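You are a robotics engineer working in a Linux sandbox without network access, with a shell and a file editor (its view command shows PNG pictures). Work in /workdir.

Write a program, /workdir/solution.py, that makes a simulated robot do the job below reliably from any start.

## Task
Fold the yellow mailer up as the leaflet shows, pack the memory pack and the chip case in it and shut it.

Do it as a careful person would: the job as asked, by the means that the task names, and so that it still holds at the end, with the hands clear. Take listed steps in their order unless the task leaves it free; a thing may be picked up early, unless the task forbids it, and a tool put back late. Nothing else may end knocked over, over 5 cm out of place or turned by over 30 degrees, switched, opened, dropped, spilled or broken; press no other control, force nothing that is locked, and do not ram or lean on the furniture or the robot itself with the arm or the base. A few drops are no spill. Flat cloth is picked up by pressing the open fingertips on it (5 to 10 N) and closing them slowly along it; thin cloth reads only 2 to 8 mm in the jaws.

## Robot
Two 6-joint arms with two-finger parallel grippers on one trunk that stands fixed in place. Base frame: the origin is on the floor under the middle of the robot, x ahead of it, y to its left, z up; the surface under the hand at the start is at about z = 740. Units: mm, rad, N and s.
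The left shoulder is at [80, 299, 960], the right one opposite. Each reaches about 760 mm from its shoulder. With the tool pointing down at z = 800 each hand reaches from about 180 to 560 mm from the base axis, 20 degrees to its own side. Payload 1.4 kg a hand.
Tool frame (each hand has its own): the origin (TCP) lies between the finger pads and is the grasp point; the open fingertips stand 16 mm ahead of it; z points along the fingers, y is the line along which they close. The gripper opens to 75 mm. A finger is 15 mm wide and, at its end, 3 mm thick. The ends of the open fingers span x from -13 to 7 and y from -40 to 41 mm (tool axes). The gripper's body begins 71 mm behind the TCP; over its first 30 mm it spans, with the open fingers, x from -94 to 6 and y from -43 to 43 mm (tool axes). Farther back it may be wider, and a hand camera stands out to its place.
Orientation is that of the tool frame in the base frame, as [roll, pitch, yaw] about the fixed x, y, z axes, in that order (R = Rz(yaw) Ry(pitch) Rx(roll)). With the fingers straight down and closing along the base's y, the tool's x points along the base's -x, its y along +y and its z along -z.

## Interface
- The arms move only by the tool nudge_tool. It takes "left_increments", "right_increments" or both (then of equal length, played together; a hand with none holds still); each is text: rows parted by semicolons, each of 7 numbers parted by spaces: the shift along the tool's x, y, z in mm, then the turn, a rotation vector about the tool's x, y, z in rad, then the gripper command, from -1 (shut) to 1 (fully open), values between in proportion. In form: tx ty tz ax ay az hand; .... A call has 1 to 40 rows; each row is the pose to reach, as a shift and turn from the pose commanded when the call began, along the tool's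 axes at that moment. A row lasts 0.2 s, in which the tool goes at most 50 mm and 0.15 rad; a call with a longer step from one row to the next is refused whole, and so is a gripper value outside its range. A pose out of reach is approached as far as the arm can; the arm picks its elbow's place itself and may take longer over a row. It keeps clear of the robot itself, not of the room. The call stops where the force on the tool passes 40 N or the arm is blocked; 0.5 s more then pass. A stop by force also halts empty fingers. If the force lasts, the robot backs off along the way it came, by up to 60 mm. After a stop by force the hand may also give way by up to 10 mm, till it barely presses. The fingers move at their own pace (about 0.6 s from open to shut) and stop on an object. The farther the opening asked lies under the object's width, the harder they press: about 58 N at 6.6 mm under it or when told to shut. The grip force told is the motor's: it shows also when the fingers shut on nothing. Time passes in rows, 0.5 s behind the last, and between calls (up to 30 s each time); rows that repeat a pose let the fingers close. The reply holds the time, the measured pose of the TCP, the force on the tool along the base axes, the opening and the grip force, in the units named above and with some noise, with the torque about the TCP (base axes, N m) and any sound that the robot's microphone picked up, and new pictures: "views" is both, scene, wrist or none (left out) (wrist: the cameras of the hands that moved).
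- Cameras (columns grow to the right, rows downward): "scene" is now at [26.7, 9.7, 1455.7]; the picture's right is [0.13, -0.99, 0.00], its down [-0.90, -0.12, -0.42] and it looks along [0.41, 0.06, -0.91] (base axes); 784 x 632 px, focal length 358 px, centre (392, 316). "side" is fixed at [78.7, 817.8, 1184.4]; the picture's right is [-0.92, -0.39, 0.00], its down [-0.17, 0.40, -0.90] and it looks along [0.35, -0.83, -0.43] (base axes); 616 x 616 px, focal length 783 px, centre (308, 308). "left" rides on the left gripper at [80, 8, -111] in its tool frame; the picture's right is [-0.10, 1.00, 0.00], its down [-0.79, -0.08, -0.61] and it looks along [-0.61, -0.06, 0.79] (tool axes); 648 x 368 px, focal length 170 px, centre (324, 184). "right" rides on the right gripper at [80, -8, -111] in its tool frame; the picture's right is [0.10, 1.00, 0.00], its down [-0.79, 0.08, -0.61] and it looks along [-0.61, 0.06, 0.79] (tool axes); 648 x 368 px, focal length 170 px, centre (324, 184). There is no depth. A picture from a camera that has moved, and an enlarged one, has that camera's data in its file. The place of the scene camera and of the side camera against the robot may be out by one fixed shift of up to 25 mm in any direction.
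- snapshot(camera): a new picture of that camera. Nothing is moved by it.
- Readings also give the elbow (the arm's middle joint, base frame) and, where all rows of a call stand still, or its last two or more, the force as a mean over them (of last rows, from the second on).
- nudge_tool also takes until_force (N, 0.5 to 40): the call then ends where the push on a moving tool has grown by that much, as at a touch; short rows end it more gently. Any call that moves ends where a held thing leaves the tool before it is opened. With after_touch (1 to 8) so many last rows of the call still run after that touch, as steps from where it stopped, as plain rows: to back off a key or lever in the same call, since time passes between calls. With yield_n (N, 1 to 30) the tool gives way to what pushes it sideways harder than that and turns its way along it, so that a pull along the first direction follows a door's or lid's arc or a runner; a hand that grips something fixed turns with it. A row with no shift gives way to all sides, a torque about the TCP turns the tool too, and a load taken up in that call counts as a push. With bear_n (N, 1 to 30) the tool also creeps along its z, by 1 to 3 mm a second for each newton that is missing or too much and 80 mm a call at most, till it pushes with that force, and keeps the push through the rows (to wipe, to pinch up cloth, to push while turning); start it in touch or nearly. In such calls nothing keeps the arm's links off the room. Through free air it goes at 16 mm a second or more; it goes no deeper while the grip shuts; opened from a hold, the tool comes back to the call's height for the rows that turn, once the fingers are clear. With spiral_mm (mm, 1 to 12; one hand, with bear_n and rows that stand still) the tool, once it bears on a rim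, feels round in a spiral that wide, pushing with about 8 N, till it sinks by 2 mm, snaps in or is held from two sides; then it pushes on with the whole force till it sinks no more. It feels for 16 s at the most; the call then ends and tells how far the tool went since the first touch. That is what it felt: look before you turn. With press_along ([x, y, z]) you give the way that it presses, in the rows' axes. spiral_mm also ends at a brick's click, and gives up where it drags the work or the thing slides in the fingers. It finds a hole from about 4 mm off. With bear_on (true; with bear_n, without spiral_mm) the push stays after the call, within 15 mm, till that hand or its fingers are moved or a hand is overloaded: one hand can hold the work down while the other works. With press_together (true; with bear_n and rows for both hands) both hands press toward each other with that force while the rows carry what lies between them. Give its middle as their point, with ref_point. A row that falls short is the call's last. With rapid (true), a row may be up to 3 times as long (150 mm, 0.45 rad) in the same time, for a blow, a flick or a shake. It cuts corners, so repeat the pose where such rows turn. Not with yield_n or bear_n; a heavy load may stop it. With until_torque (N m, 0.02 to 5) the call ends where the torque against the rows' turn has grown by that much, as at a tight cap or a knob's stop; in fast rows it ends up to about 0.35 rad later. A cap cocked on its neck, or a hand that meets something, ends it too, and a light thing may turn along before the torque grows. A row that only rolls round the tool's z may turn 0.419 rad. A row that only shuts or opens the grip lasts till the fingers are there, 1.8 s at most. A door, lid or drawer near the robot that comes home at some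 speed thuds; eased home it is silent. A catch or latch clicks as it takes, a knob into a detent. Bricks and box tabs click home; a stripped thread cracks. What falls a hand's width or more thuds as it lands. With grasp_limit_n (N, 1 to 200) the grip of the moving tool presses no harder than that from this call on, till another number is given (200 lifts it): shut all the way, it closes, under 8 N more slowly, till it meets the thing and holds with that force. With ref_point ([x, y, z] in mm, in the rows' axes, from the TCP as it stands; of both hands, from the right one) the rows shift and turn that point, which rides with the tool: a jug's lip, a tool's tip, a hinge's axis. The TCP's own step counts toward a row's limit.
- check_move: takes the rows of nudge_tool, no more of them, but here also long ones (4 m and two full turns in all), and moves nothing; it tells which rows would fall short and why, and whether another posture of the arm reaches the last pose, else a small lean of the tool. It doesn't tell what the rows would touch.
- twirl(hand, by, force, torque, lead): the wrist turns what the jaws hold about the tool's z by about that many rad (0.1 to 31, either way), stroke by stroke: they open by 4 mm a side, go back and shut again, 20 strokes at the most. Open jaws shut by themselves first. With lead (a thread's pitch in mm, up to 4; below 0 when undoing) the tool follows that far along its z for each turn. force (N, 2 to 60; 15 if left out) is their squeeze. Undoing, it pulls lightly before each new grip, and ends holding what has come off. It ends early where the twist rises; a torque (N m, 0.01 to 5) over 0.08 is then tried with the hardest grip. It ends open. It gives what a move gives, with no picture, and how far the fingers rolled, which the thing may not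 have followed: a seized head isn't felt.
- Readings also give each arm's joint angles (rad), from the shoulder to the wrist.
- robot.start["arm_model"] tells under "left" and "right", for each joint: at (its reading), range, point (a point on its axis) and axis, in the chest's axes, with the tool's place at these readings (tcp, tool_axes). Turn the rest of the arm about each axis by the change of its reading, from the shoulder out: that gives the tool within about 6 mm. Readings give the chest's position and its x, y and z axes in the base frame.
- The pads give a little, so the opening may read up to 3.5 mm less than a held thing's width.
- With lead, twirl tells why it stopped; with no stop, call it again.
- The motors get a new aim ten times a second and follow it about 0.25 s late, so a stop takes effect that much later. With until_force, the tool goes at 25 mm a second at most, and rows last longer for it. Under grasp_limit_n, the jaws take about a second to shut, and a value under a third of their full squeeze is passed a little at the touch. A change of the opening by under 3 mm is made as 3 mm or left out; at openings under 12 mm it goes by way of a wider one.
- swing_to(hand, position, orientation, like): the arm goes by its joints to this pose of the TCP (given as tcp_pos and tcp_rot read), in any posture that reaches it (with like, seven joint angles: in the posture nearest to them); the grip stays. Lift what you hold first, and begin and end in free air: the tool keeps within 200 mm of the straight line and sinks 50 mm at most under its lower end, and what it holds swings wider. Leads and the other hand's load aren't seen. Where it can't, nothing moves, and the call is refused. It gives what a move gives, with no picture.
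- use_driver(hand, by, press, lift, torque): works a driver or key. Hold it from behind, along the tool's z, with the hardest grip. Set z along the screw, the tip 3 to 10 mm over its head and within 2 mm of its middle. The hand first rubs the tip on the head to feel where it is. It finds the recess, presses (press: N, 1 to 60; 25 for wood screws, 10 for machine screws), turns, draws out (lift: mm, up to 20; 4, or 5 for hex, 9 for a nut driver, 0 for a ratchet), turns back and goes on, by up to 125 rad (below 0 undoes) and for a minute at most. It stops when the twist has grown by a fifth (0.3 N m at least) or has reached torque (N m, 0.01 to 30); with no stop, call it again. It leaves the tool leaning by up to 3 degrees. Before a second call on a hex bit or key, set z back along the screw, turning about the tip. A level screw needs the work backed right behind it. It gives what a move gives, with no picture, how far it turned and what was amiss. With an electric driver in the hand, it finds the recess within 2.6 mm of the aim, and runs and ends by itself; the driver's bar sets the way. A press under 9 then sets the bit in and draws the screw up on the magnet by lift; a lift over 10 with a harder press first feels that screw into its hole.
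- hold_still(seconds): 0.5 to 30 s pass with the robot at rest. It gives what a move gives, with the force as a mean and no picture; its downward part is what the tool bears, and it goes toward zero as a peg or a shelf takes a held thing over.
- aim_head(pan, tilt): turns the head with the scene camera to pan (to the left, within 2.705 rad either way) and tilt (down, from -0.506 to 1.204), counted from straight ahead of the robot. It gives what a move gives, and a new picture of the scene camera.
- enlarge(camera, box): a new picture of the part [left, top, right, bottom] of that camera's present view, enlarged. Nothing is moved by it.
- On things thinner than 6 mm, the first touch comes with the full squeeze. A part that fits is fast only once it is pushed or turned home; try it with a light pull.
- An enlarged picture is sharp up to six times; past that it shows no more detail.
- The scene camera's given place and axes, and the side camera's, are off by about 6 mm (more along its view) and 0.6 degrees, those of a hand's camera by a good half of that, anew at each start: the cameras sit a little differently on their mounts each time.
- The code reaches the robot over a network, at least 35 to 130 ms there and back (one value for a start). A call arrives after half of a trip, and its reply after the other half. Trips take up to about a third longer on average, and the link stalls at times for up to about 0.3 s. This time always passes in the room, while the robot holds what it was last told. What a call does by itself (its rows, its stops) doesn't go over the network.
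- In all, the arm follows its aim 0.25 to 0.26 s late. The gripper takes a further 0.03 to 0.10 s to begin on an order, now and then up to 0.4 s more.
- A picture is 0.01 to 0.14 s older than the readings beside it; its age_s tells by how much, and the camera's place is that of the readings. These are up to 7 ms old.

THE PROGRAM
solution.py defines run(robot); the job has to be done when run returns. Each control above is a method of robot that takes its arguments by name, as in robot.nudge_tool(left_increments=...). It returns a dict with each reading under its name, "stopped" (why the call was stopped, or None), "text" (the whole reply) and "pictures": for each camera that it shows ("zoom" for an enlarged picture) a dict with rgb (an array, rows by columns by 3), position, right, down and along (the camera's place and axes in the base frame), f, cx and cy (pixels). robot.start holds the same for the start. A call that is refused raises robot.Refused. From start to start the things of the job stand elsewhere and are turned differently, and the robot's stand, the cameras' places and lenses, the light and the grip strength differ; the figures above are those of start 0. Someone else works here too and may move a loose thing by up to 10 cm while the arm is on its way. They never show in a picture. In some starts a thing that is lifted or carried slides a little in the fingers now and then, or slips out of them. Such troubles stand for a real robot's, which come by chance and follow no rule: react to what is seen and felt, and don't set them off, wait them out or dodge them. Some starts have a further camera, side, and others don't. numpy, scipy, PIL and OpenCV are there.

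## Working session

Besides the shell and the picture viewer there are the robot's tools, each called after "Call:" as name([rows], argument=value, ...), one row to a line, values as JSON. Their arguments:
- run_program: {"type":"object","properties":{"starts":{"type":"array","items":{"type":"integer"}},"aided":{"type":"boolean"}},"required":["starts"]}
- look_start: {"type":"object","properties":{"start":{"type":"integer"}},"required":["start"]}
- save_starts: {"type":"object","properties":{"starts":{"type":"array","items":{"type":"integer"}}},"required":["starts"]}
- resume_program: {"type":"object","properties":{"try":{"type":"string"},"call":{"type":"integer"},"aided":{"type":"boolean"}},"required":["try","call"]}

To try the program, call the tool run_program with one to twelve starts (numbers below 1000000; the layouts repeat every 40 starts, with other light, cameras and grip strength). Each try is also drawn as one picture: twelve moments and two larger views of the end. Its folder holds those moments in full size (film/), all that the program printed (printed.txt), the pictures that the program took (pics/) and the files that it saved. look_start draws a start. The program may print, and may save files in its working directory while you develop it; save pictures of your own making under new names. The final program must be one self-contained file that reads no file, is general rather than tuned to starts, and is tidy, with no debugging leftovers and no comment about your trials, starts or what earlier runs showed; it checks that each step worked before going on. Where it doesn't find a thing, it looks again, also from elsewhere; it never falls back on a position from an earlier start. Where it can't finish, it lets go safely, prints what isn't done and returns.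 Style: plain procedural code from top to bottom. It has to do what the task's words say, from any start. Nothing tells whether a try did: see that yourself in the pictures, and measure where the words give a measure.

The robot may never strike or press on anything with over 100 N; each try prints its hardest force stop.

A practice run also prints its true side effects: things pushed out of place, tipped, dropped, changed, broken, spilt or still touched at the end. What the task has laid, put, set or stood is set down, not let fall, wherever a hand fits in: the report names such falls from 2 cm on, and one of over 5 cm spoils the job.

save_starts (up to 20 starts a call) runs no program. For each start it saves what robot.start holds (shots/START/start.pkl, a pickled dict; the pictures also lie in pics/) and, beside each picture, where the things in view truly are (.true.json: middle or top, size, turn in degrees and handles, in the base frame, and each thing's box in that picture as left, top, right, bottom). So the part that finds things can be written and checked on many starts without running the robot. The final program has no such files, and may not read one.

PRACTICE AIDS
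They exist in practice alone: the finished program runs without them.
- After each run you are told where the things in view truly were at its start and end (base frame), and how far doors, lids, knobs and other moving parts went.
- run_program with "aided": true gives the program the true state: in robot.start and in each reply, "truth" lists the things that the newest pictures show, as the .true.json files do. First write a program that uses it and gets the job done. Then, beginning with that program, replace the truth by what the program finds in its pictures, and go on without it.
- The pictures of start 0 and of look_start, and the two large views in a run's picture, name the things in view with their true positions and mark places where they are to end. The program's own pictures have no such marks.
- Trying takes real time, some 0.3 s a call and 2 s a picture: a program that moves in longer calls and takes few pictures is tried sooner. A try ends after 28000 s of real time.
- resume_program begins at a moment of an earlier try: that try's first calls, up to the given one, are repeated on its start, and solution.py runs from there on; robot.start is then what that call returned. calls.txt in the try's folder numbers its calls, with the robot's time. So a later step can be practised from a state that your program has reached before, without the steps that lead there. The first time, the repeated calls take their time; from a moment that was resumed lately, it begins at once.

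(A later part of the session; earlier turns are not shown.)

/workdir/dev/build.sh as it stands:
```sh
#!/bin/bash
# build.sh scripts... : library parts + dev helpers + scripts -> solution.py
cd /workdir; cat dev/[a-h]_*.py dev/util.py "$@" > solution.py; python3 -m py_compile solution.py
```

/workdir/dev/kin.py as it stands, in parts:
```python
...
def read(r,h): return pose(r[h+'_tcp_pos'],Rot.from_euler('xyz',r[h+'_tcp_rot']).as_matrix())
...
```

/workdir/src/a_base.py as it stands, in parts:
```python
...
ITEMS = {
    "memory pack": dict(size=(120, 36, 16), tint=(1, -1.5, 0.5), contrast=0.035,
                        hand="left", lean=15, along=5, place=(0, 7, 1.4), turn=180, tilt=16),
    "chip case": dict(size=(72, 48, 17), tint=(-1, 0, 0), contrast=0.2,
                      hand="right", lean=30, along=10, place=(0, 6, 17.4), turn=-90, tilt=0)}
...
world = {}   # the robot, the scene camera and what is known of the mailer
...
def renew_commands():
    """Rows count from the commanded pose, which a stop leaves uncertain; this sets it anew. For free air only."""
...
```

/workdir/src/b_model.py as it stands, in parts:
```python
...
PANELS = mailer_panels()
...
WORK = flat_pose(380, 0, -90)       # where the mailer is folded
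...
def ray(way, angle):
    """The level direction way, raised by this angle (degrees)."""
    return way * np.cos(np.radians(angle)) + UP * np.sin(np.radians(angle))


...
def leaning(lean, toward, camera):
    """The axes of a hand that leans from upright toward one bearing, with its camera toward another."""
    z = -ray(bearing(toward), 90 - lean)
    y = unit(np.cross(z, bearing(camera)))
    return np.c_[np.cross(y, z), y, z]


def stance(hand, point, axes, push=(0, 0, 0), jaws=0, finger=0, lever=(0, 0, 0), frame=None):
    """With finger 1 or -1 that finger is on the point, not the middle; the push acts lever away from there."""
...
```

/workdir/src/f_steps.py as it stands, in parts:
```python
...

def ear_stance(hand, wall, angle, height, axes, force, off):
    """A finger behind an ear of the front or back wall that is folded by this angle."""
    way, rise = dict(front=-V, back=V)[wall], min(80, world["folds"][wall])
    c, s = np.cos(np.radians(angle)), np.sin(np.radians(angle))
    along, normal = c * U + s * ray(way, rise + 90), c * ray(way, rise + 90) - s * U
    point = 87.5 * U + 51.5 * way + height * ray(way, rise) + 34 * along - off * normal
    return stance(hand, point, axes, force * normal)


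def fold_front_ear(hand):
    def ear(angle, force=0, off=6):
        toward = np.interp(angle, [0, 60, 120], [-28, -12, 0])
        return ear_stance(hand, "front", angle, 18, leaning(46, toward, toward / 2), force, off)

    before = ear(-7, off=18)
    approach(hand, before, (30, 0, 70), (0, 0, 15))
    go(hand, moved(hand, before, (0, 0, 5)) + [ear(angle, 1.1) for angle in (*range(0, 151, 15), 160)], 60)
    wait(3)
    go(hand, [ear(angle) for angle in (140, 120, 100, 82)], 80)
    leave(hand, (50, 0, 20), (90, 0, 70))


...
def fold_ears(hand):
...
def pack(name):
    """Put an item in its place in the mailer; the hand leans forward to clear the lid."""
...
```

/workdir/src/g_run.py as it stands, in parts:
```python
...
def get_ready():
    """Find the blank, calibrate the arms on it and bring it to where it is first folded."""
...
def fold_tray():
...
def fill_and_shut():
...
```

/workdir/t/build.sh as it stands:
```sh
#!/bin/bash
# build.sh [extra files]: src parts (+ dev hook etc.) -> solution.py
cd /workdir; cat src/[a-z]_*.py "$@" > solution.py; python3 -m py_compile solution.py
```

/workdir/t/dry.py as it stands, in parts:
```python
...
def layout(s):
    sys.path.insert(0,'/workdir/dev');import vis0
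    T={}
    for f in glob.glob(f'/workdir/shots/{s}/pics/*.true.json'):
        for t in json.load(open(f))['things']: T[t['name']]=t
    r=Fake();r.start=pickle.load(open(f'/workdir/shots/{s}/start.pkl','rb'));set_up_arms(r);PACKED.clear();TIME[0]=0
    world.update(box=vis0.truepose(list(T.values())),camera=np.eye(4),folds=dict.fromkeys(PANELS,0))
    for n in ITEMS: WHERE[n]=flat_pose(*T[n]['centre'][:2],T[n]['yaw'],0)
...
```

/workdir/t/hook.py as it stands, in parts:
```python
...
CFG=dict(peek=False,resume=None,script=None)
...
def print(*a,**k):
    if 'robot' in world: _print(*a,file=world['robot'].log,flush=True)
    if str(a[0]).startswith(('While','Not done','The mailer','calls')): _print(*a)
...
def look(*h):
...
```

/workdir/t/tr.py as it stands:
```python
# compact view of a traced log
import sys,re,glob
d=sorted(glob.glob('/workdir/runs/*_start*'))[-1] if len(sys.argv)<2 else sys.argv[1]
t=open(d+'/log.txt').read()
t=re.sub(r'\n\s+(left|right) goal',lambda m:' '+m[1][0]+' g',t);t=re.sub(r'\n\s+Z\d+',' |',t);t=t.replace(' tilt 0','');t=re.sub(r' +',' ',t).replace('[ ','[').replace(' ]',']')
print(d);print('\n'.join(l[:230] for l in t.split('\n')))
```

```bash
cd /workdir; python3 t/tr.py | cut -c1-220
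```

```text
/workdir/runs/128_start199
T216 pin_flap:1053 l g [-160. -12. 71.4] is [-161.7 -10.9 70.5] F [-1.4 -6.3 1.2] gap 0.0 40.8 | [0.7 -1.7] 0.1 
T218 pin_flap:1053 l g [-140. -12. 10.4] is [-141.3 -14.1 8.4] F [-1.1 0. 2.5] gap 0.0 40.8 | [0.7 -1.7] 0.1 
T220 pin_flap:1053 l g [-140. -12. 1.4] is [-142.5 -15.6 -0.6] F [-0.9 -0.7 23.] gap 0.0 41.0 | [0.9 -1.7] 0.1 
T222 fold_front_ear:1187 r g [149.1 -76.3 83.9] is [149.8 -77.3 82.3] F [1.3 0.1 3.6] gap 0.0 40.0 | [1.1 -1.7] 0.1 
T224 fold_front_ear:1187 r g [119.1 -76.3 28.9] is [121.4 -83.4 23.3] F [2.9 0.6 2.3] gap 0.0 40.8 | [1.1 -1.7] 0.1 
T226 fold_front_ear:1188 r g [119.1 -76.3 18.9] is [120.5 -81. 15.9] F [2.2 2.2 3.2] gap 0.0 40.2 | [1.1 -1.7] 0.1 
T228 fold_front_ear:1188 r g [121.5 -60.5 16.7] is [119.4 -56. 21.7] F [0. -5.4 2.8] gap 0.0 41.1 | [1.1 -1.7] 0.1 fr=85 rfe=2
T230 fold_front_ear:1188 r g [121.9 -51.7 18.2] is [119.7 -49.7 21.2] F [0.1 -6.5 2.5] gap 0.0 41.0 | [1.1 -1.5] 0.1 fr=91 rfe=11
T232 fold_front_ear:1188 r g [119.9 -43. 19.8] is [119.2 -44.9 20.4] F [0.2 -5.8 2.1] gap 0.0 40.9 | [1.1 -1.3] 0.2 fr=97 rfe=15
T234 fold_front_ear:1188 r g [115.8 -35.1 21.2] is [116.5 -42.1 19.4] F [-0.1 -7.5 2.2] gap 0.0 40.3 | [1.1 -1.3] 0.2 fr=101 rfe=19
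T236 fold_front_ear:1188 r g [109.7 -28.6 22.3] is [111.4 -42.3 17.6] F [1.3 -8.7 1.9] gap 0.0 40.6 | [0.7 -0.2] 0.6 fr=101 rfe=19
T238 fold_front_ear:1188 r g [102.1 -23.8 23.2] is [104.6 -43. 15.5] F [4. -8.8 2.] gap 0.0 41.6 | [0.5 1.7] 1.2 fr=101 rfe=19
T240 fold_front_ear:1188 r g [93.5 -21.1 23.6] is [96.8 -43.9 15.4] F [1.8 -8.3 2.3] gap 0.0 40.4 | [0.4 3.2] 1.8 fr=102 rfe=8
T242 fold_front_ear:1188 r g [84.5 -20.8 23.7] is [85.9 -42. 17.5] F [2.2 -8.1 2.6] gap 0.0 40.5 | [-0. 5.2] 2.6 fr=104 rfe=7
T244 fold_front_ear:1188 r g [75.7 -22.7 23.4] is [77.9 -41.8 18.1] F [3.6 -7.4 2.7] gap 0.0 40.7 | [-0. 5.2] 2.6 fr=106 rfe=8
T246 fold_front_ear:1188 r g [67.7 -26.8 22.6] is [69.3 -41.7 19.] F [2.4 2. 0.9] gap 0.0 41.3 | [-0. 5.2] 2.6 fr=108 rfe=9
T248 fold_front_ear:1188 r g [61.1 -32.8 21.6] is [63.3 -45.7 18.1] F [0.7 4.6 -2.4] gap 0.0 40.3 | [-0. 5.2] 2.6 fr=106 rfe=8
T250 fold_front_ear:1188 r g [57.6 -37.6 20.7] is [59.4 -50. 17.] F [1. 7.1 -3.6] gap 0.0 40.4 | [-0. 5.2] 2.5 fr=103 rfe=7
T253 fold_front_ear:1190 r g [65.3 -28.6 22.3] is [64.8 -38.4 21.3] F [-0.6 -8.4 3.] gap 0.0 40.6 | [0.2 5.9] 2.7 fr=109 rfe=7
T255 fold_front_ear:1190 r g [75.7 -22.7 23.4] is [71.7 -36.2 23.1] F [-0. -9.2 2.9] gap 0.0 41.0 | [0.2 6.6] 3.1 fr=109 rfe=6
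T257 fold_front_ear:1190 r g [87.5 -20.6 23.7] is [86.3 -35.9 22.5] F [-1.9 3.3 -3.4] gap 0.0 41.0 | [0.4 7.3] 3.4 fr=103 rfe=5
T259 fold_front_ear:1190 r g [98.2 -22.3 23.4] is [97.5 -36.1 20.8] F [-1.3 3.6 -3.] gap 0.0 40.7 | [0.4 7.6] 3.5 fr=98 rfe=5
T261 fold_front_ear:1191 r g [188.2 -22.3 93.4] is [189.1 -20.7 94.1] F [-1.5 -0.9 -3.3] gap 0.0 40.5 | [0.7 10.1] 4.4 rfe=5
T263 fold_front_ear:1191 r g [384.6 -158.6 190.] is [383.8 -159.9 190.3] F [-0.1 0.1 -3.7] gap 0.0 40.9 | [0.7 10.2] 4.4 ba=85 rfe=5
L265 463s [raise the front and the back wall] [395.2 1.2] -84.7 moved [0.7 12.] 4.5 fr=83 ba=87 lfe=-8 lbe=-14 rfe=5 rbe=-14 
calls 265 clock 463.8 clicks 0
```

```bash
cd /workdir; python3 - <<'E'
p='src/f_steps.py';s=open(p).read()
s=s.replace('''def ear_stance(hand, wall, angle, height, axes, force, off):
    """A finger behind an ear of the front or back wall that is folded by this angle."""''','''def ear_stance(hand, wall, angle, height, axes, force, off):
    """A finger behind an ear that is folded by this angle; at first low and far out, so that its wall stays put."""''')
s=s.replace('''    point = 87.5 * U + 51.5 * way + height * ray(way, rise) + 34 * along - off * normal
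''','''    shift = np.interp(angle, [30, 90], [3, 0])
    point = 87.5 * U + 51.5 * way + (height - shift) * ray(way, rise) + (34 + shift) * along - off * normal
''')
open(p,'w').write(s)
E
cat > /tmp/c.py <<'E'
def script():
    renew_commands()
    fold_ears('right');look('front','back','right front ear','right back ear')
CFG.update(resume='125_start199/ck_213.pkl',script=script,trace=True,split=['fold_front_ear','fold_back_ear'],zoom=((40,0,30),130))
E
t/build.sh t/hook.py /tmp/c.py
```

```text
(no output)
```

Call:
resume_program(try="125_start199", call=213, aided=true)

```text
start 199: the program ran to its end; ended at 516 s after 115 calls; force stops 0; side effects: none; picture: runs/129_start199/film.png
truly, at the start (base frame, mm): yellow mailer middle [494.0, 147.0, 741.0], turned -81.0 degrees; memory pack middle [452.0, 458.0, 748.0], turned 111.0 degrees; yellow mailer inside top [498.0, 148.0, 743.0], turned -81.0 degrees; chip case middle [470.0, -182.0, 748.0], turned 14.0 degrees; yellow mailer left inner wall middle [466.0, 331.0, 741.0], turned to -0.0 degrees (shut 90.0, open 0.0); yellow mailer left wall top middle [471.0, 299.0, 741.0], turned to -0.0 degrees (shut 90.0, open 0.0); yellow mailer left front ear middle [399.0, 244.0, 741.0], turned to -0.0 degrees (shut 90.0, open 0.0); yellow mailer left outer wall middle [476.0, 267.0, 741.0], turned to -0.0 degrees (shut 90.0, open 0.0)
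truly, at the end (base frame, mm): yellow mailer middle [381.0, 3.0, 742.0], turned -89.0 degrees; memory pack middle [452.0, 458.0, 748.0], turned 111.0 degrees; yellow mailer inside top [385.0, 3.0, 743.0], turned -89.0 degrees; chip case middle [411.0, -367.0, 748.0], turned 0.0 degrees; yellow mailer left inner wall middle [378.0, 189.0, 742.0], turned to -0.0 degrees (shut 90.0, open 0.0); yellow mailer right inner wall middle [383.0, -182.0, 742.0], turned to 0.1 degrees (shut 90.0, open 0.0); yellow mailer left front ear middle [316.0, 112.0, 767.0], turned to -7.9 degrees (shut 90.0, open 0.0); yellow mailer left wall top middle [379.0, 157.0, 742.0], turned to 1.2 degrees (shut 90.0, open 0.0); yellow mailer right wall top middle [383.0, -150.0, 742.0], turned to 0.6 degrees (shut 90.0, open 0.0); yellow mailer right front ear middle [343.0, -85.0, 775.0], turned to 89.5 degrees (shut 90.0, open 0.0); yellow mailer left outer wall middle [379.0, 124.0, 741.0], turned to -0.0 degrees (shut 90.0, open 0.0); yellow mailer right outer wall middle [382.0, -117.0, 741.0], turned to -0.0 degrees (shut 90.0, open 0.0); yellow mailer left lid wing middle [465.0, 105.0, 845.0], turned to 0.2 degrees (shut 90.0, open 0.0); yellow mailer right lid wing middle [468.0, -96.0, 845.0], turned to 0.4 degrees (shut 90.0, open 0.0); yellow mailer left back ear middle [445.0, 113.0, 766.0], turned to -15.5 degrees (shut 90.0, open 0.0); yellow mailer right back ear middle [421.0, -83.0, 775.0], turned to 90.6 degrees (shut 90.0, open 0.0)
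truly, parts that move: yellow mailer left inner wall turns from 90 (shut) to 0 (open) degrees: -0 at the start, -0 to -0 on the way, -0 at the end; yellow mailer left wall top turns from 90 (shut) to 0 (open) degrees: -0 at the start, -0 to 1.2 on the way, 1.2 at the end; yellow mailer left front ear turns from 90 (shut) to 0 (open) degrees: -0 at the start, -8 to -0 on the way, -7.9 at the end; yellow mailer left outer wall turns from 90 (shut) to 0 (open) degrees: -0 at the start, -0.1 to 0.3 on the way, -0 at the end; yellow mailer right inner wall turns from 90 (shut) to 0 (open) degrees: 0.1 at the start, 0.1 to 0.1 on the way, 0.1 at the end; yellow mailer right front ear turns from 90 (shut) to 0 (open) degrees: -8 at the start, -8 to 155.8 on the way, 89.5 at the end; yellow mailer right wall top turns from 90 (shut) to 0 (open) degrees: 0.6 at the start, 0.6 to 0.6 on the way, 0.6 at the end; yellow mailer left lid wing turns from 90 (shut) to 0 (open) degrees: 0.3 at the start, 0.2 to 0.3 on the way, 0.2 at the end
calls 328 clock 515.9 clicks 0
```

```bash
cd /workdir; python3 t/tr.py | sed -E 's/F \[[^]]*\] gap [0-9. ]+//' | cut -c1-160
```

```text
/workdir/runs/129_start199
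T216 pin_flap:1053 l g [-160. -12. 71.4] is [-162.1 -11. 70.4] | [0.7 -1.7] 0.1 
T218 pin_flap:1053 l g [-140. -12. 10.4] is [-141. -14.7 8.5] | [0.7 -1.7] 0.1 
T220 pin_flap:1053 l g [-140. -12. 1.4] is [-142.9 -14.6 -0.5] | [0.9 -1.7] 0.1 
T222 fold_front_ear:1188 r g [152. -76.1 80.9] is [153.1 -78.6 77.7] | [1.1 -1.7] 0.1 
T224 fold_front_ear:1188 r g [122. -76.1 25.9] is [123.8 -82.3 20.6] | [1.1 -1.7] 0.1 
T226 fold_front_ear:1189 r g [122. -76.1 15.9] is [123. -80.5 13.3] | [1.1 -1.7] 0.1 
T228 fold_front_ear:1189 r g [124.5 -60. 13.7] is [121.7 -55.5 18.9] | [1.1 -1.7] 0.1 rfe=4
T230 fold_front_ear:1189 r g [124.8 -50.4 15.4] is [123. -48.8 18.6] | [1.1 -1.3] 0.2 fr=89 rfe=12
T232 fold_front_ear:1189 r g [122.5 -41. 17.1] is [121.4 -42.8 17.8] | [1.1 -1.3] 0.2 fr=93 rfe=21
T234 fold_front_ear:1189 r g [117.4 -33.2 19.2] is [117.6 -33.5 19.5] | [1.1 -1.3] 0.2 fr=93 rfe=40
T236 fold_front_ear:1189 r g [110.4 -27. 21.1] is [109.8 -24.7 22.4] | [1.1 -1.3] 0.2 fr=93 rfe=62
T238 fold_front_ear:1189 r g [102.3 -23. 22.5] is [101.3 -20. 23.5] | [1.1 -1.3] 0.2 fr=89 rfe=78
T240 fold_front_ear:1189 r g [93.5 -21.1 23.6] is [92.8 -18.2 24.8] | [1.1 -1.3] 0.2 rfe=92
T242 fold_front_ear:1189 r g [84.5 -20.8 23.7] is [83.5 -18.4 24.2] | [1.1 -1.3] 0.2 fr=81 rfe=106
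T244 fold_front_ear:1189 r g [75.7 -22.7 23.4] is [76. -20.6 23.3] | [1.1 -1.3] 0.2 fr=79 rfe=117
T246 fold_front_ear:1189 r g [67.7 -26.8 22.6] is [68.3 -28.9 21.7] | [1. -1.4] 0.3 fr=77 rfe=133
T248 fold_front_ear:1189 r g [61.1 -32.8 21.6] is [62.8 -36.6 19.6] | [1. -1.4] 0.3 fr=75 rfe=147
T250 fold_front_ear:1189 r g [57.6 -37.6 20.7] is [59.9 -42.1 19.2] | [1.1 -1.4] 0.2 fr=73 rfe=156
T253 fold_front_ear:1191 r g [65.3 -28.6 22.3] is [65. -24.1 24.7] | [1.1 -1.4] 0.2 fr=73 rfe=133
T255 fold_front_ear:1191 r g [75.7 -22.7 23.4] is [76.8 -19.9 23.9] | [1.1 -1.3] 0.2 fr=73 rfe=117
T257 fold_front_ear:1191 r g [87.5 -20.6 23.7] is [89. -22.9 23.2] | [1.1 -1.3] 0.2 fr=73 rfe=101
T259 fold_front_ear:1191 r g [98.2 -21.8 23.1] is [99.2 -23.5 22.7] | [1.1 -1.3] 0.2 fr=73 rfe=90
T261 fold_front_ear:1192 r g [188.2 -21.8 93.1] is [189.2 -19.9 93.4] | [1.1 -1.3] 0.2 fr=73 rfe=90
T263 fold_front_ear:1192 r g [384.6 -158.6 190.] is [384. -160.3 189.8] | [1.1 -1.5] 0.1 fr=73 rfe=90
T265 fold_back_ear:1204 r g [186.5 29. 72.7] is [186.4 27.5 70.1] | [1.3 -1.3] 0.2 fr=73 rfe=90
T267 fold_back_ear:1204 r g [116.5 89. 12.7] is [113. 89.8 20.1] | [1.3 -1.4] 0.2 fr=73 rfe=90
T269 fold_back_ear:1205 r g [124.5 60.7 17.7] is [121.4 58.1 17.3] | [1.3 -1.3] 0.2 fr=73 rfe=90 rbe=5
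T271 fold_back_ear:1205 r g [124.8 51.1 19.4] is [122.1 49.9 17.9] | [1.3 -1.3] 0.2 fr=73 rfe=90 rbe=19
T273 fold_back_ear:1205 r g [122.5 41.7 21.] is [120. 40.8 19.8] | [1.3 -1.3] 0.2 fr=73 rfe=90 rbe=31
T275 fold_back_ear:1205 r g [117.4 33.9 23.2] is [116.2 32.5 23.] | [1.3 -1.5] 0.1 fr=73 rfe=90 rbe=45
T277 fold_back_ear:1205 r g [110.4 27.7 25.] is [108.9 24.9 25.2] | [1.3 -1.5] 0.1 fr=73 rfe=90 rbe=61
T279 fold_back_ear:1205 r g [102.3 23.7 26.5] is [100.5 20.7 26.4] | [1.3 -1.7] 0.1 fr=73 rfe=90 rbe=76
T281 fold_back_ear:1205 r g [93.5 21.8 27.6] is [91.9 19.5 27.9] | [1.3 -1.7] 0.1 fr=73 rfe=90 rbe=89
T283 fold_back_ear:1205 r g [84.5 21.4 27.6] is [83.9 19.3 27.4] | [1.3 -1.5] 0.1 fr=73 ba=84 rfe=90 rbe=101
T285 fold_back_ear:1206 r g [99.4 22.8 26.9] is [102.4 33. 26.5] | [1.3 -1.5] 0.1 fr=73 ba=84 rfe=90 rbe=71
T287 fold_back_ear:1206 r g [115.2 31.6 23.8] is [116.8 39.2 22.7] | [1.3 -1.5] 0.1 fr=73 ba=84 rfe=90 rbe=50
T289 fold_back_ear:1206 r g [160.2 21.6 33.8] is [161.6 26.1 32.9] | [1.3 -1.5] 0.1 fr=73 ba=84 rfe=90 rbe=50
T291 fold_back_ear:1206 r g [168.2 30.8 31.7] is [170.1 29.9 30.] | [1.3 -1.5] 0.1 fr=73 ba=84 rfe=90 rbe=50
T293 fold_back_ear:1206 r g [123.2 40.8 21.7] is [124.3 38.4 18.1] | [1.3 -1.5] 0.1 fr=73 ba=84 rfe=90 rbe=50
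T295 fold_back_ear:1208 r g [110.4 27.7 25.] is [107.4 25.7 24.6] | [1.3 -1.7] 0.1 fr=73 ba=84 rfe=90 rbe=71
T297 fold_back_ear:1208 r g [102.3 23.7 26.5] is [99.8 22.5 26.6] | [1.3 -1.7] 0.1 fr=73 ba=84 rfe=90 rbe=82
T299 fold_back_ear:1208 r g [93.5 21.8 27.6] is [90.9 21.7 28.] | [1.3 -1.7] 0.1 fr=73 ba=84 rfe=90 rbe=95
T301 fold_back_ear:1208 r g [84.5 21.4 27.6] is [84.3 22.5 27.2] | [1.3 -1.7] 0.1 fr=73 ba=82 rfe=90 rbe=106
T303 fold_back_ear:1208 r g [75.7 23.4 27.3] is [71.6 25.5 28.7] | [1.3 -1.5] 0.1 fr=73 ba=76 rfe=90 rbe=126
T305 fold_back_ear:1208 r g [67.7 27.5 26.6] is [64.8 30. 29.5] | [1.3 -1.4] 0.2 fr=73 ba=74 rfe=90 rbe=137
T307 fold_back_ear:1208 r g [61.1 33.5 25.5] is [57.4 37.5 29.1] | [1.3 -1.4] 0.2 fr=73 ba=72 rfe=90 rbe=151
T309 fold_back_ear:1208 r g [57.6 38.3 24.7] is [56.3 42.6 27.9] | [1.3 -1.4] 0.2 fr=73 ba=71 rfe=90 rbe=158
T312 fold_back_ear:1210 r g [65.3 29.3 26.3] is [71.2 25.3 21.4] | [1.3 -1.4] 0.2 fr=73 ba=71 rfe=90 rbe=129
T314 fold_back_ear:1210 r g [75.7 23.4 27.3] is [78.6 22.4 24.2] | [1.5 -1.4] 0.2 fr=73 ba=71 rfe=90 rbe=116
T316 fold_back_ear:1210 r g [87.5 21.3 27.7] is [90.1 22.5 24.8] | [1.5 -1.4] 0.2 fr=73 ba=71 rfe=90 rbe=100
T318 fold_back_ear:1210 r g [98.2 22.5 27.] is [97.6 22.7 25.5] | [1.5 -1.4] 0.2 fr=73 ba=71 rfe=90 rbe=91
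T320 fold_back_ear:1211 r g [188.2 2.5 97.] is [188.2 5.3 101.6] | [1.5 -1.3] 0.2 fr=73 ba=71 rfe=90 rbe=91
T322 fold_back_ear:1211 r g [384.6 -158.6 190.] is [383.5 -158.5 188.3] | [1.5 -1.5] 0.1 fr=73 ba=71 rfe=90 rbe=91
T324 fold_ears:1220 l g [-160. -12. 71.4] is [-160.8 -11.8 73.5] | [1.5 -1.5] 0.1 fr=73 ba=71 rfe=90 rbe=91
T326 fold_ears:1220 l g [-385.3 -147.9 190.] is [-383.8 -146.1 192.5] | [1.5 -1.3] 0.2 fr=73 ba=71 rfe=90 rbe=91
L328 515s [raise the front and the back wall] [383. 0.5] -89.1 moved [1.2 -0.3] 0.1 fr=72 ba=72 li=2 lfe=-8 lbe=-14 rfe=91 rbe=92 
calls 328 clock 515.9 clicks 0
```

```bash
cd /workdir; python3 - <<'E'
p='src/f_steps.py';s=open(p).read()
a=s.index("def ear_stance");b=s.index("    before = ear(-7, off=18)")
s=s[:a]+'''def ear_stance(hand, wall, angle, height, axes, force, off, reach=34):
    """A finger behind an ear of the front or back wall that is folded by this angle."""
    way, rise = dict(front=-V, back=V)[wall], min(80, world["folds"][wall])
    c, s = np.cos(np.radians(angle)), np.sin(np.radians(angle))
    along, normal = c * U + s * ray(way, rise + 90), c * ray(way, rise + 90) - s * U
    point = 87.5 * U + 51.5 * way + height * ray(way, rise) + reach * along - off * normal
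    return stance(hand, point, axes, force * normal)


def fold_front_ear(hand):
    """The push begins low and far out, so that the ear gives before its wall does."""
    def ear(angle, force=0, off=6):
        toward, shift = np.interp(angle, [0, 60, 120], [-28, -12, 0]), np.interp(angle, [30, 90], [3, 0])
        return ear_stance(hand, "front", angle, 18 - shift, leaning(46, toward, toward / 2), force, off, 34 + shift)

'''+s[b:]
open(p,'w').write(s)
E
cat src/c_vision.py; awk 'length>120{print FILENAME": "FNR}' src/*.py
cat > /tmp/all.py <<'E'
import io,contextlib
OPT.update(wall=-470,lim=.07)
for s in (3,9,12,20,29,35):
    print('layout',s);layout(s);get_ready();fold_tray();fill_and_shut()
E
python3 t/dry.py "exec(open('/tmp/all.py').read())" | grep -v "drag ->\|parked" | sort | uniq -c | sort -rn | head -30
```

```text
# ---------------------------------------------------------------- pictures

def reported_camera(picture):
    axes = np.c_[picture["right"], picture["down"], picture["along"]]
    return pose(picture["position"], Rotation.from_matrix(axes).as_matrix())


def project(picture, to_camera, points):
    p = carry(to_camera, points)
    return p[..., :2] / np.maximum(p[..., 2:], 1) * picture["f"] + [picture["cx"] - 0.5, picture["cy"] - 0.5]


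def sample(image, pixels, outside=np.nan):
    return map_coordinates(image, [pixels[..., 1], pixels[..., 0]], order=1, cval=outside)


def snapshot(camera_name):
    return world["robot"].snapshot(camera=camera_name)["pictures"][camera_name]


def zoom_on(to_camera, points, margin):
    """An enlarged picture of these points from the scene camera."""
    pixels = project(world["scene"], to_camera, points)
    size = np.array(world["scene"]["rgb"].shape[1::-1])
    low, high = pixels.min(0) - margin, pixels.max(0) + margin
    half = size / 2 * np.clip(np.max((high - low) / size), 1 / 6, 1)
    middle = np.clip((low + high) / 2, half, size - half)
    box = [int(x) for x in np.r_[middle - half, middle + half]]
    return world["robot"].enlarge(camera="scene", box=box)["pictures"]["zoom"]


def yellowness(rgb):
    rgb = rgb.astype(np.float32)
    return np.minimum(rgb[..., 0], 1.2 * rgb[..., 1]) - rgb[..., 2]


# ---------------------------------------------------------------- seeing the flat blank

def search_blank(picture, camera):
    """The flat blank's rough pose: its shape is tried at every place and turn on the table."""
    step, half = 5.0, 60
    xs, ys = np.arange(-150, 1000, step), np.arange(-650, 650, step)
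    grid = np.stack(np.broadcast_arrays(xs[:, None], ys, TABLE_Z + CARD), -1)
    rgb = picture["rgb"]
    level = yellowness(rgb) / (rgb.max(2) + 20.0)
    score = np.clip((level - 0.3) * 8, -1, 1) * (rgb.max(2) > 70)
    table = sample(score, project(picture, inverse(camera), grid), 0).astype(np.float32)
    best = (-np.inf, None)
    for yaw in range(0, 360, 4):
        shape = np.zeros((2 * half + 1, 2 * half + 1), np.uint8)
        for *_, outline in PANELS.values():
            corners = np.array(outline) @ flat_pose(0, 0, yaw)[:2, :2].T / step + half
            cv2.fillPoly(shape, [np.round(corners[:, ::-1]).astype(np.int32)], 1)
        kernel = 2.0 * shape - cv2.dilate(shape, np.ones((9, 9), np.uint8))
        _, value, _, (j, i) = cv2.minMaxLoc(cv2.matchTemplate(table, kernel.astype(np.float32), cv2.TM_CCORR))
        best = max(best, (value, flat_pose(xs[i + half], ys[j + half], yaw)), key=lambda item: item[0])
    return best[1]


def fit_blank(picture, to_camera, reaches=(25, 18, 12, 8, 4, 3, 2)):
    """Refine the flat blank's pose in the camera's frame on its outline; None if it does not fit."""
    yellow = cv2.GaussianBlur(yellowness(picture["rgb"]), (0, 0), 0.7)
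    light = picture["rgb"].max(2).astype(np.float32)
    for reach in reaches:
        pixels = project(picture, to_camera, BLANK_POINTS)
        along = project(picture, to_camera, BLANK_POINTS + 0.1 * BLANK_TANGENTS) - pixels
        normals = along[:, ::-1] * [-1, 1] / (np.linalg.norm(along, axis=1)[:, None] + 1e-9)
        offsets = np.arange(-reach - 1, reach + 1.01, 0.5)
        profile = sample(yellow, pixels[:, None] + offsets[:, None] * normals[:, None])
        good = np.isfinite(profile).all(1)
        drop, offsets = np.nan_to_num(profile[:, :-4] - profile[:, 4:]), offsets[2:-2]
        best = np.argmax(drop * (1 - 0.5 * (offsets / reach) ** 2), 1)
        peak = drop[np.arange(len(drop)), best]
        weight = np.clip(drop - 0.6 * peak[:, None], 0, None) * (np.abs(offsets - offsets[best, None]) < 2.1)
        found = pixels + normals * ((weight * offsets).sum(1) / (weight.sum(1) + 1e-9))[:, None]
        good &= (peak > 20) & (sample(light, found + 6 * normals, 0) > 60)
        if good.sum() < 80:
            return None

        def misfit(x):
            shifted = project(picture, to_camera @ twist(x), BLANK_POINTS[good])
            return np.r_[((shifted - found[good]) * normals[good]).sum(1), x[3:] * 3 * reach]

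        fit = least_squares(misfit, np.zeros(6), loss="cauchy", f_scale=reach / 6, x_scale=[1] * 3 + [0.01] * 3)
        to_camera = to_camera @ twist(fit.x)
    return to_camera if np.mean(np.abs(fit.fun) < 0.5) > 0.7 else None


def find_blank():
    """Find the flat blank with the scene camera, and take that camera's true pose from it."""
    for pan, tilt in ((0, 1.1), (0.15, 1.0), (-0.15, 1.0), (0, 0.85)):
        world["scene"] = world["robot"].aim_head(pan=pan, tilt=tilt)["pictures"]["scene"]
        camera = reported_camera(world["scene"])
        to_camera = inverse(camera) @ search_blank(world["scene"], camera)
        to_camera = fit_blank(zoom_on(to_camera, BLANK_POINTS, 15), to_camera)
        if to_camera is not None:
            seen = camera @ to_camera
            box = flat_pose(*seen[:2, 3], yaw_of(seen))
            world.update(box=box, camera=box @ inverse(to_camera), folds=dict.fromkeys(PANELS, 0))
            return
    raise Trouble("the flat mailer is not to be seen")
      6   ! roll_wall:372  r clr 41 base 35 j3 2.24 lim 0.82 j3
      6   ! roll_wall:372  l clr 41 base 35 j3 2.24 lim 0.82 j3
      1 layout 9
      1 layout 35
      1 layout 3
      1 layout 29
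      1 layout 20
      1 layout 12
      1   wall pick_up:441  r -493
      1   wall pick_up:441  r -489
      1   wall pick_up:440  r -493
      1   wall pick_up:440  r -489
      1   wall pick_up:439  r -493
      1   wall pick_up:439  r -489
      1   wall pick_up:437  r -493
      1   wall pick_up:437  r -489
      1   wall pick_up:428  r -493
      1   wall pick_up:428  r -489
      1   wall pick_up:427 swing r -493
      1   wall pick_up:427 swing r -489
      1   wall get_ready:88 swing/rest l+r -595
      1   ! drag:77 swing l+r clr 207 base 137 j3 0.47 lim 0.35 j4
      1   ! drag:77 swing l+r clr 199 base 134 j3 0.49 lim 0.35 j4
```

```bash
cd /workdir; cat > /tmp/all.py <<'E'
OPT.update(wall=-480,lim=.07,box=False)
for s in SS:
    print('layout',s);layout(s);get_ready()
    world['box']=WORK;world['folds'].update(dict.fromkeys(PANELS,90),lid=0,tuck=0)
    for n in ITEMS: pack(n)
E
for k in 0 1 2 3; do python3 t/dry.py "SS=range($k*10,$k*10+10);exec(open('/tmp/all.py').read())" > /tmp/all$k.txt & done; wait; cat /tmp/all[0-3].txt | awk '/^layout/{l=$2} /wall/{if($NF<m[l]){m[l]=$NF;w[l]=$2}} END{for(k in m) print k,m[k],w[k]}' | sort -n | tr '\n' ';'; echo; python3 - <<'E'
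import glob,re,collections
c=collections.defaultdict(list)
for d in glob.glob('/workdir/runs/1[0-9][0-9]_start*'):
    try: t=open(d+'/printed.txt').read()
    except: continue
    if 'is folded, packed' in t: c[int(d.split('start')[1])%40].append(d.split('/')[-1][:3])
print('never whole:',[k for k in range(40) if k not in c]);print({k:len(v) for k,v in sorted(c.items())})
print(sorted({int(d.split('start')[1]) for d in glob.glob('/workdir/runs/*_start*')}))
E
```

```text
1 -518 get_ready:88;3 -595 get_ready:88;5 -490 get_ready:88;8 -575 get_ready:88;10 -503 get_ready:88;13 -498 pick_up:427;17 -522 get_ready:88;19 -568 get_ready:88;20 -493 pick_up:427;30 -536 get_ready:88;37 -516 get_ready:88;39 -483 get_ready:88;
never whole: []
{0: 2, 1: 4, 2: 2, 3: 3, 4: 2, 5: 3, 6: 1, 7: 2, 8: 2, 9: 2, 10: 1, 11: 2, 12: 1, 13: 1, 14: 4, 15: 2, 16: 2, 17: 2, 18: 1, 19: 2, 20: 2, 21: 2, 22: 1, 23: 2, 24: 2, 25: 1, 26: 3, 27: 2, 28: 2, 29: 1, 30: 1, 31: 2, 32: 2, 33: 1, 34: 1, 35: 2, 36: 1, 37: 1, 38: 2, 39: 3}
[0, 1, 2, 3, 4, 5, 6, 7, 8, 9, 10, 11, 12, 13, 14, 15, 16, 17, 18, 19, 20, 21, 22, 23, 24, 25, 26, 27, 28, 29, 30, 31, 32, 33, 35, 36, 40, 41, 42, 51, 65, 66, 73, 74, 75, 77, 78, 79, 83, 84, 85, 86, 87, 88, 89, 90, 92, 93, 134, 135, 136, 137, 138, 139, 140, 141, 142, 143, 144, 147, 160, 161, 162, 163, 164, 179, 180, 186, 195, 198, 199, 201, 205, 208, 209, 211, 217]
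```

```bash
cd /workdir; cat t/build.sh; t/build.sh; python3 -m py_compile solution.py && wc solution.py; grep -n -i -E "truth|hook|CFG|open\(|pickle|debug|start [0-9]" solution.py | head
```

```text
#!/bin/bash
# build.sh [extra files]: src parts (+ dev hook etc.) -> solution.py
cd /workdir; cat src/[a-z]_*.py "$@" > solution.py; python3 -m py_compile solution.py
 1694 10327 77857 solution.py
```

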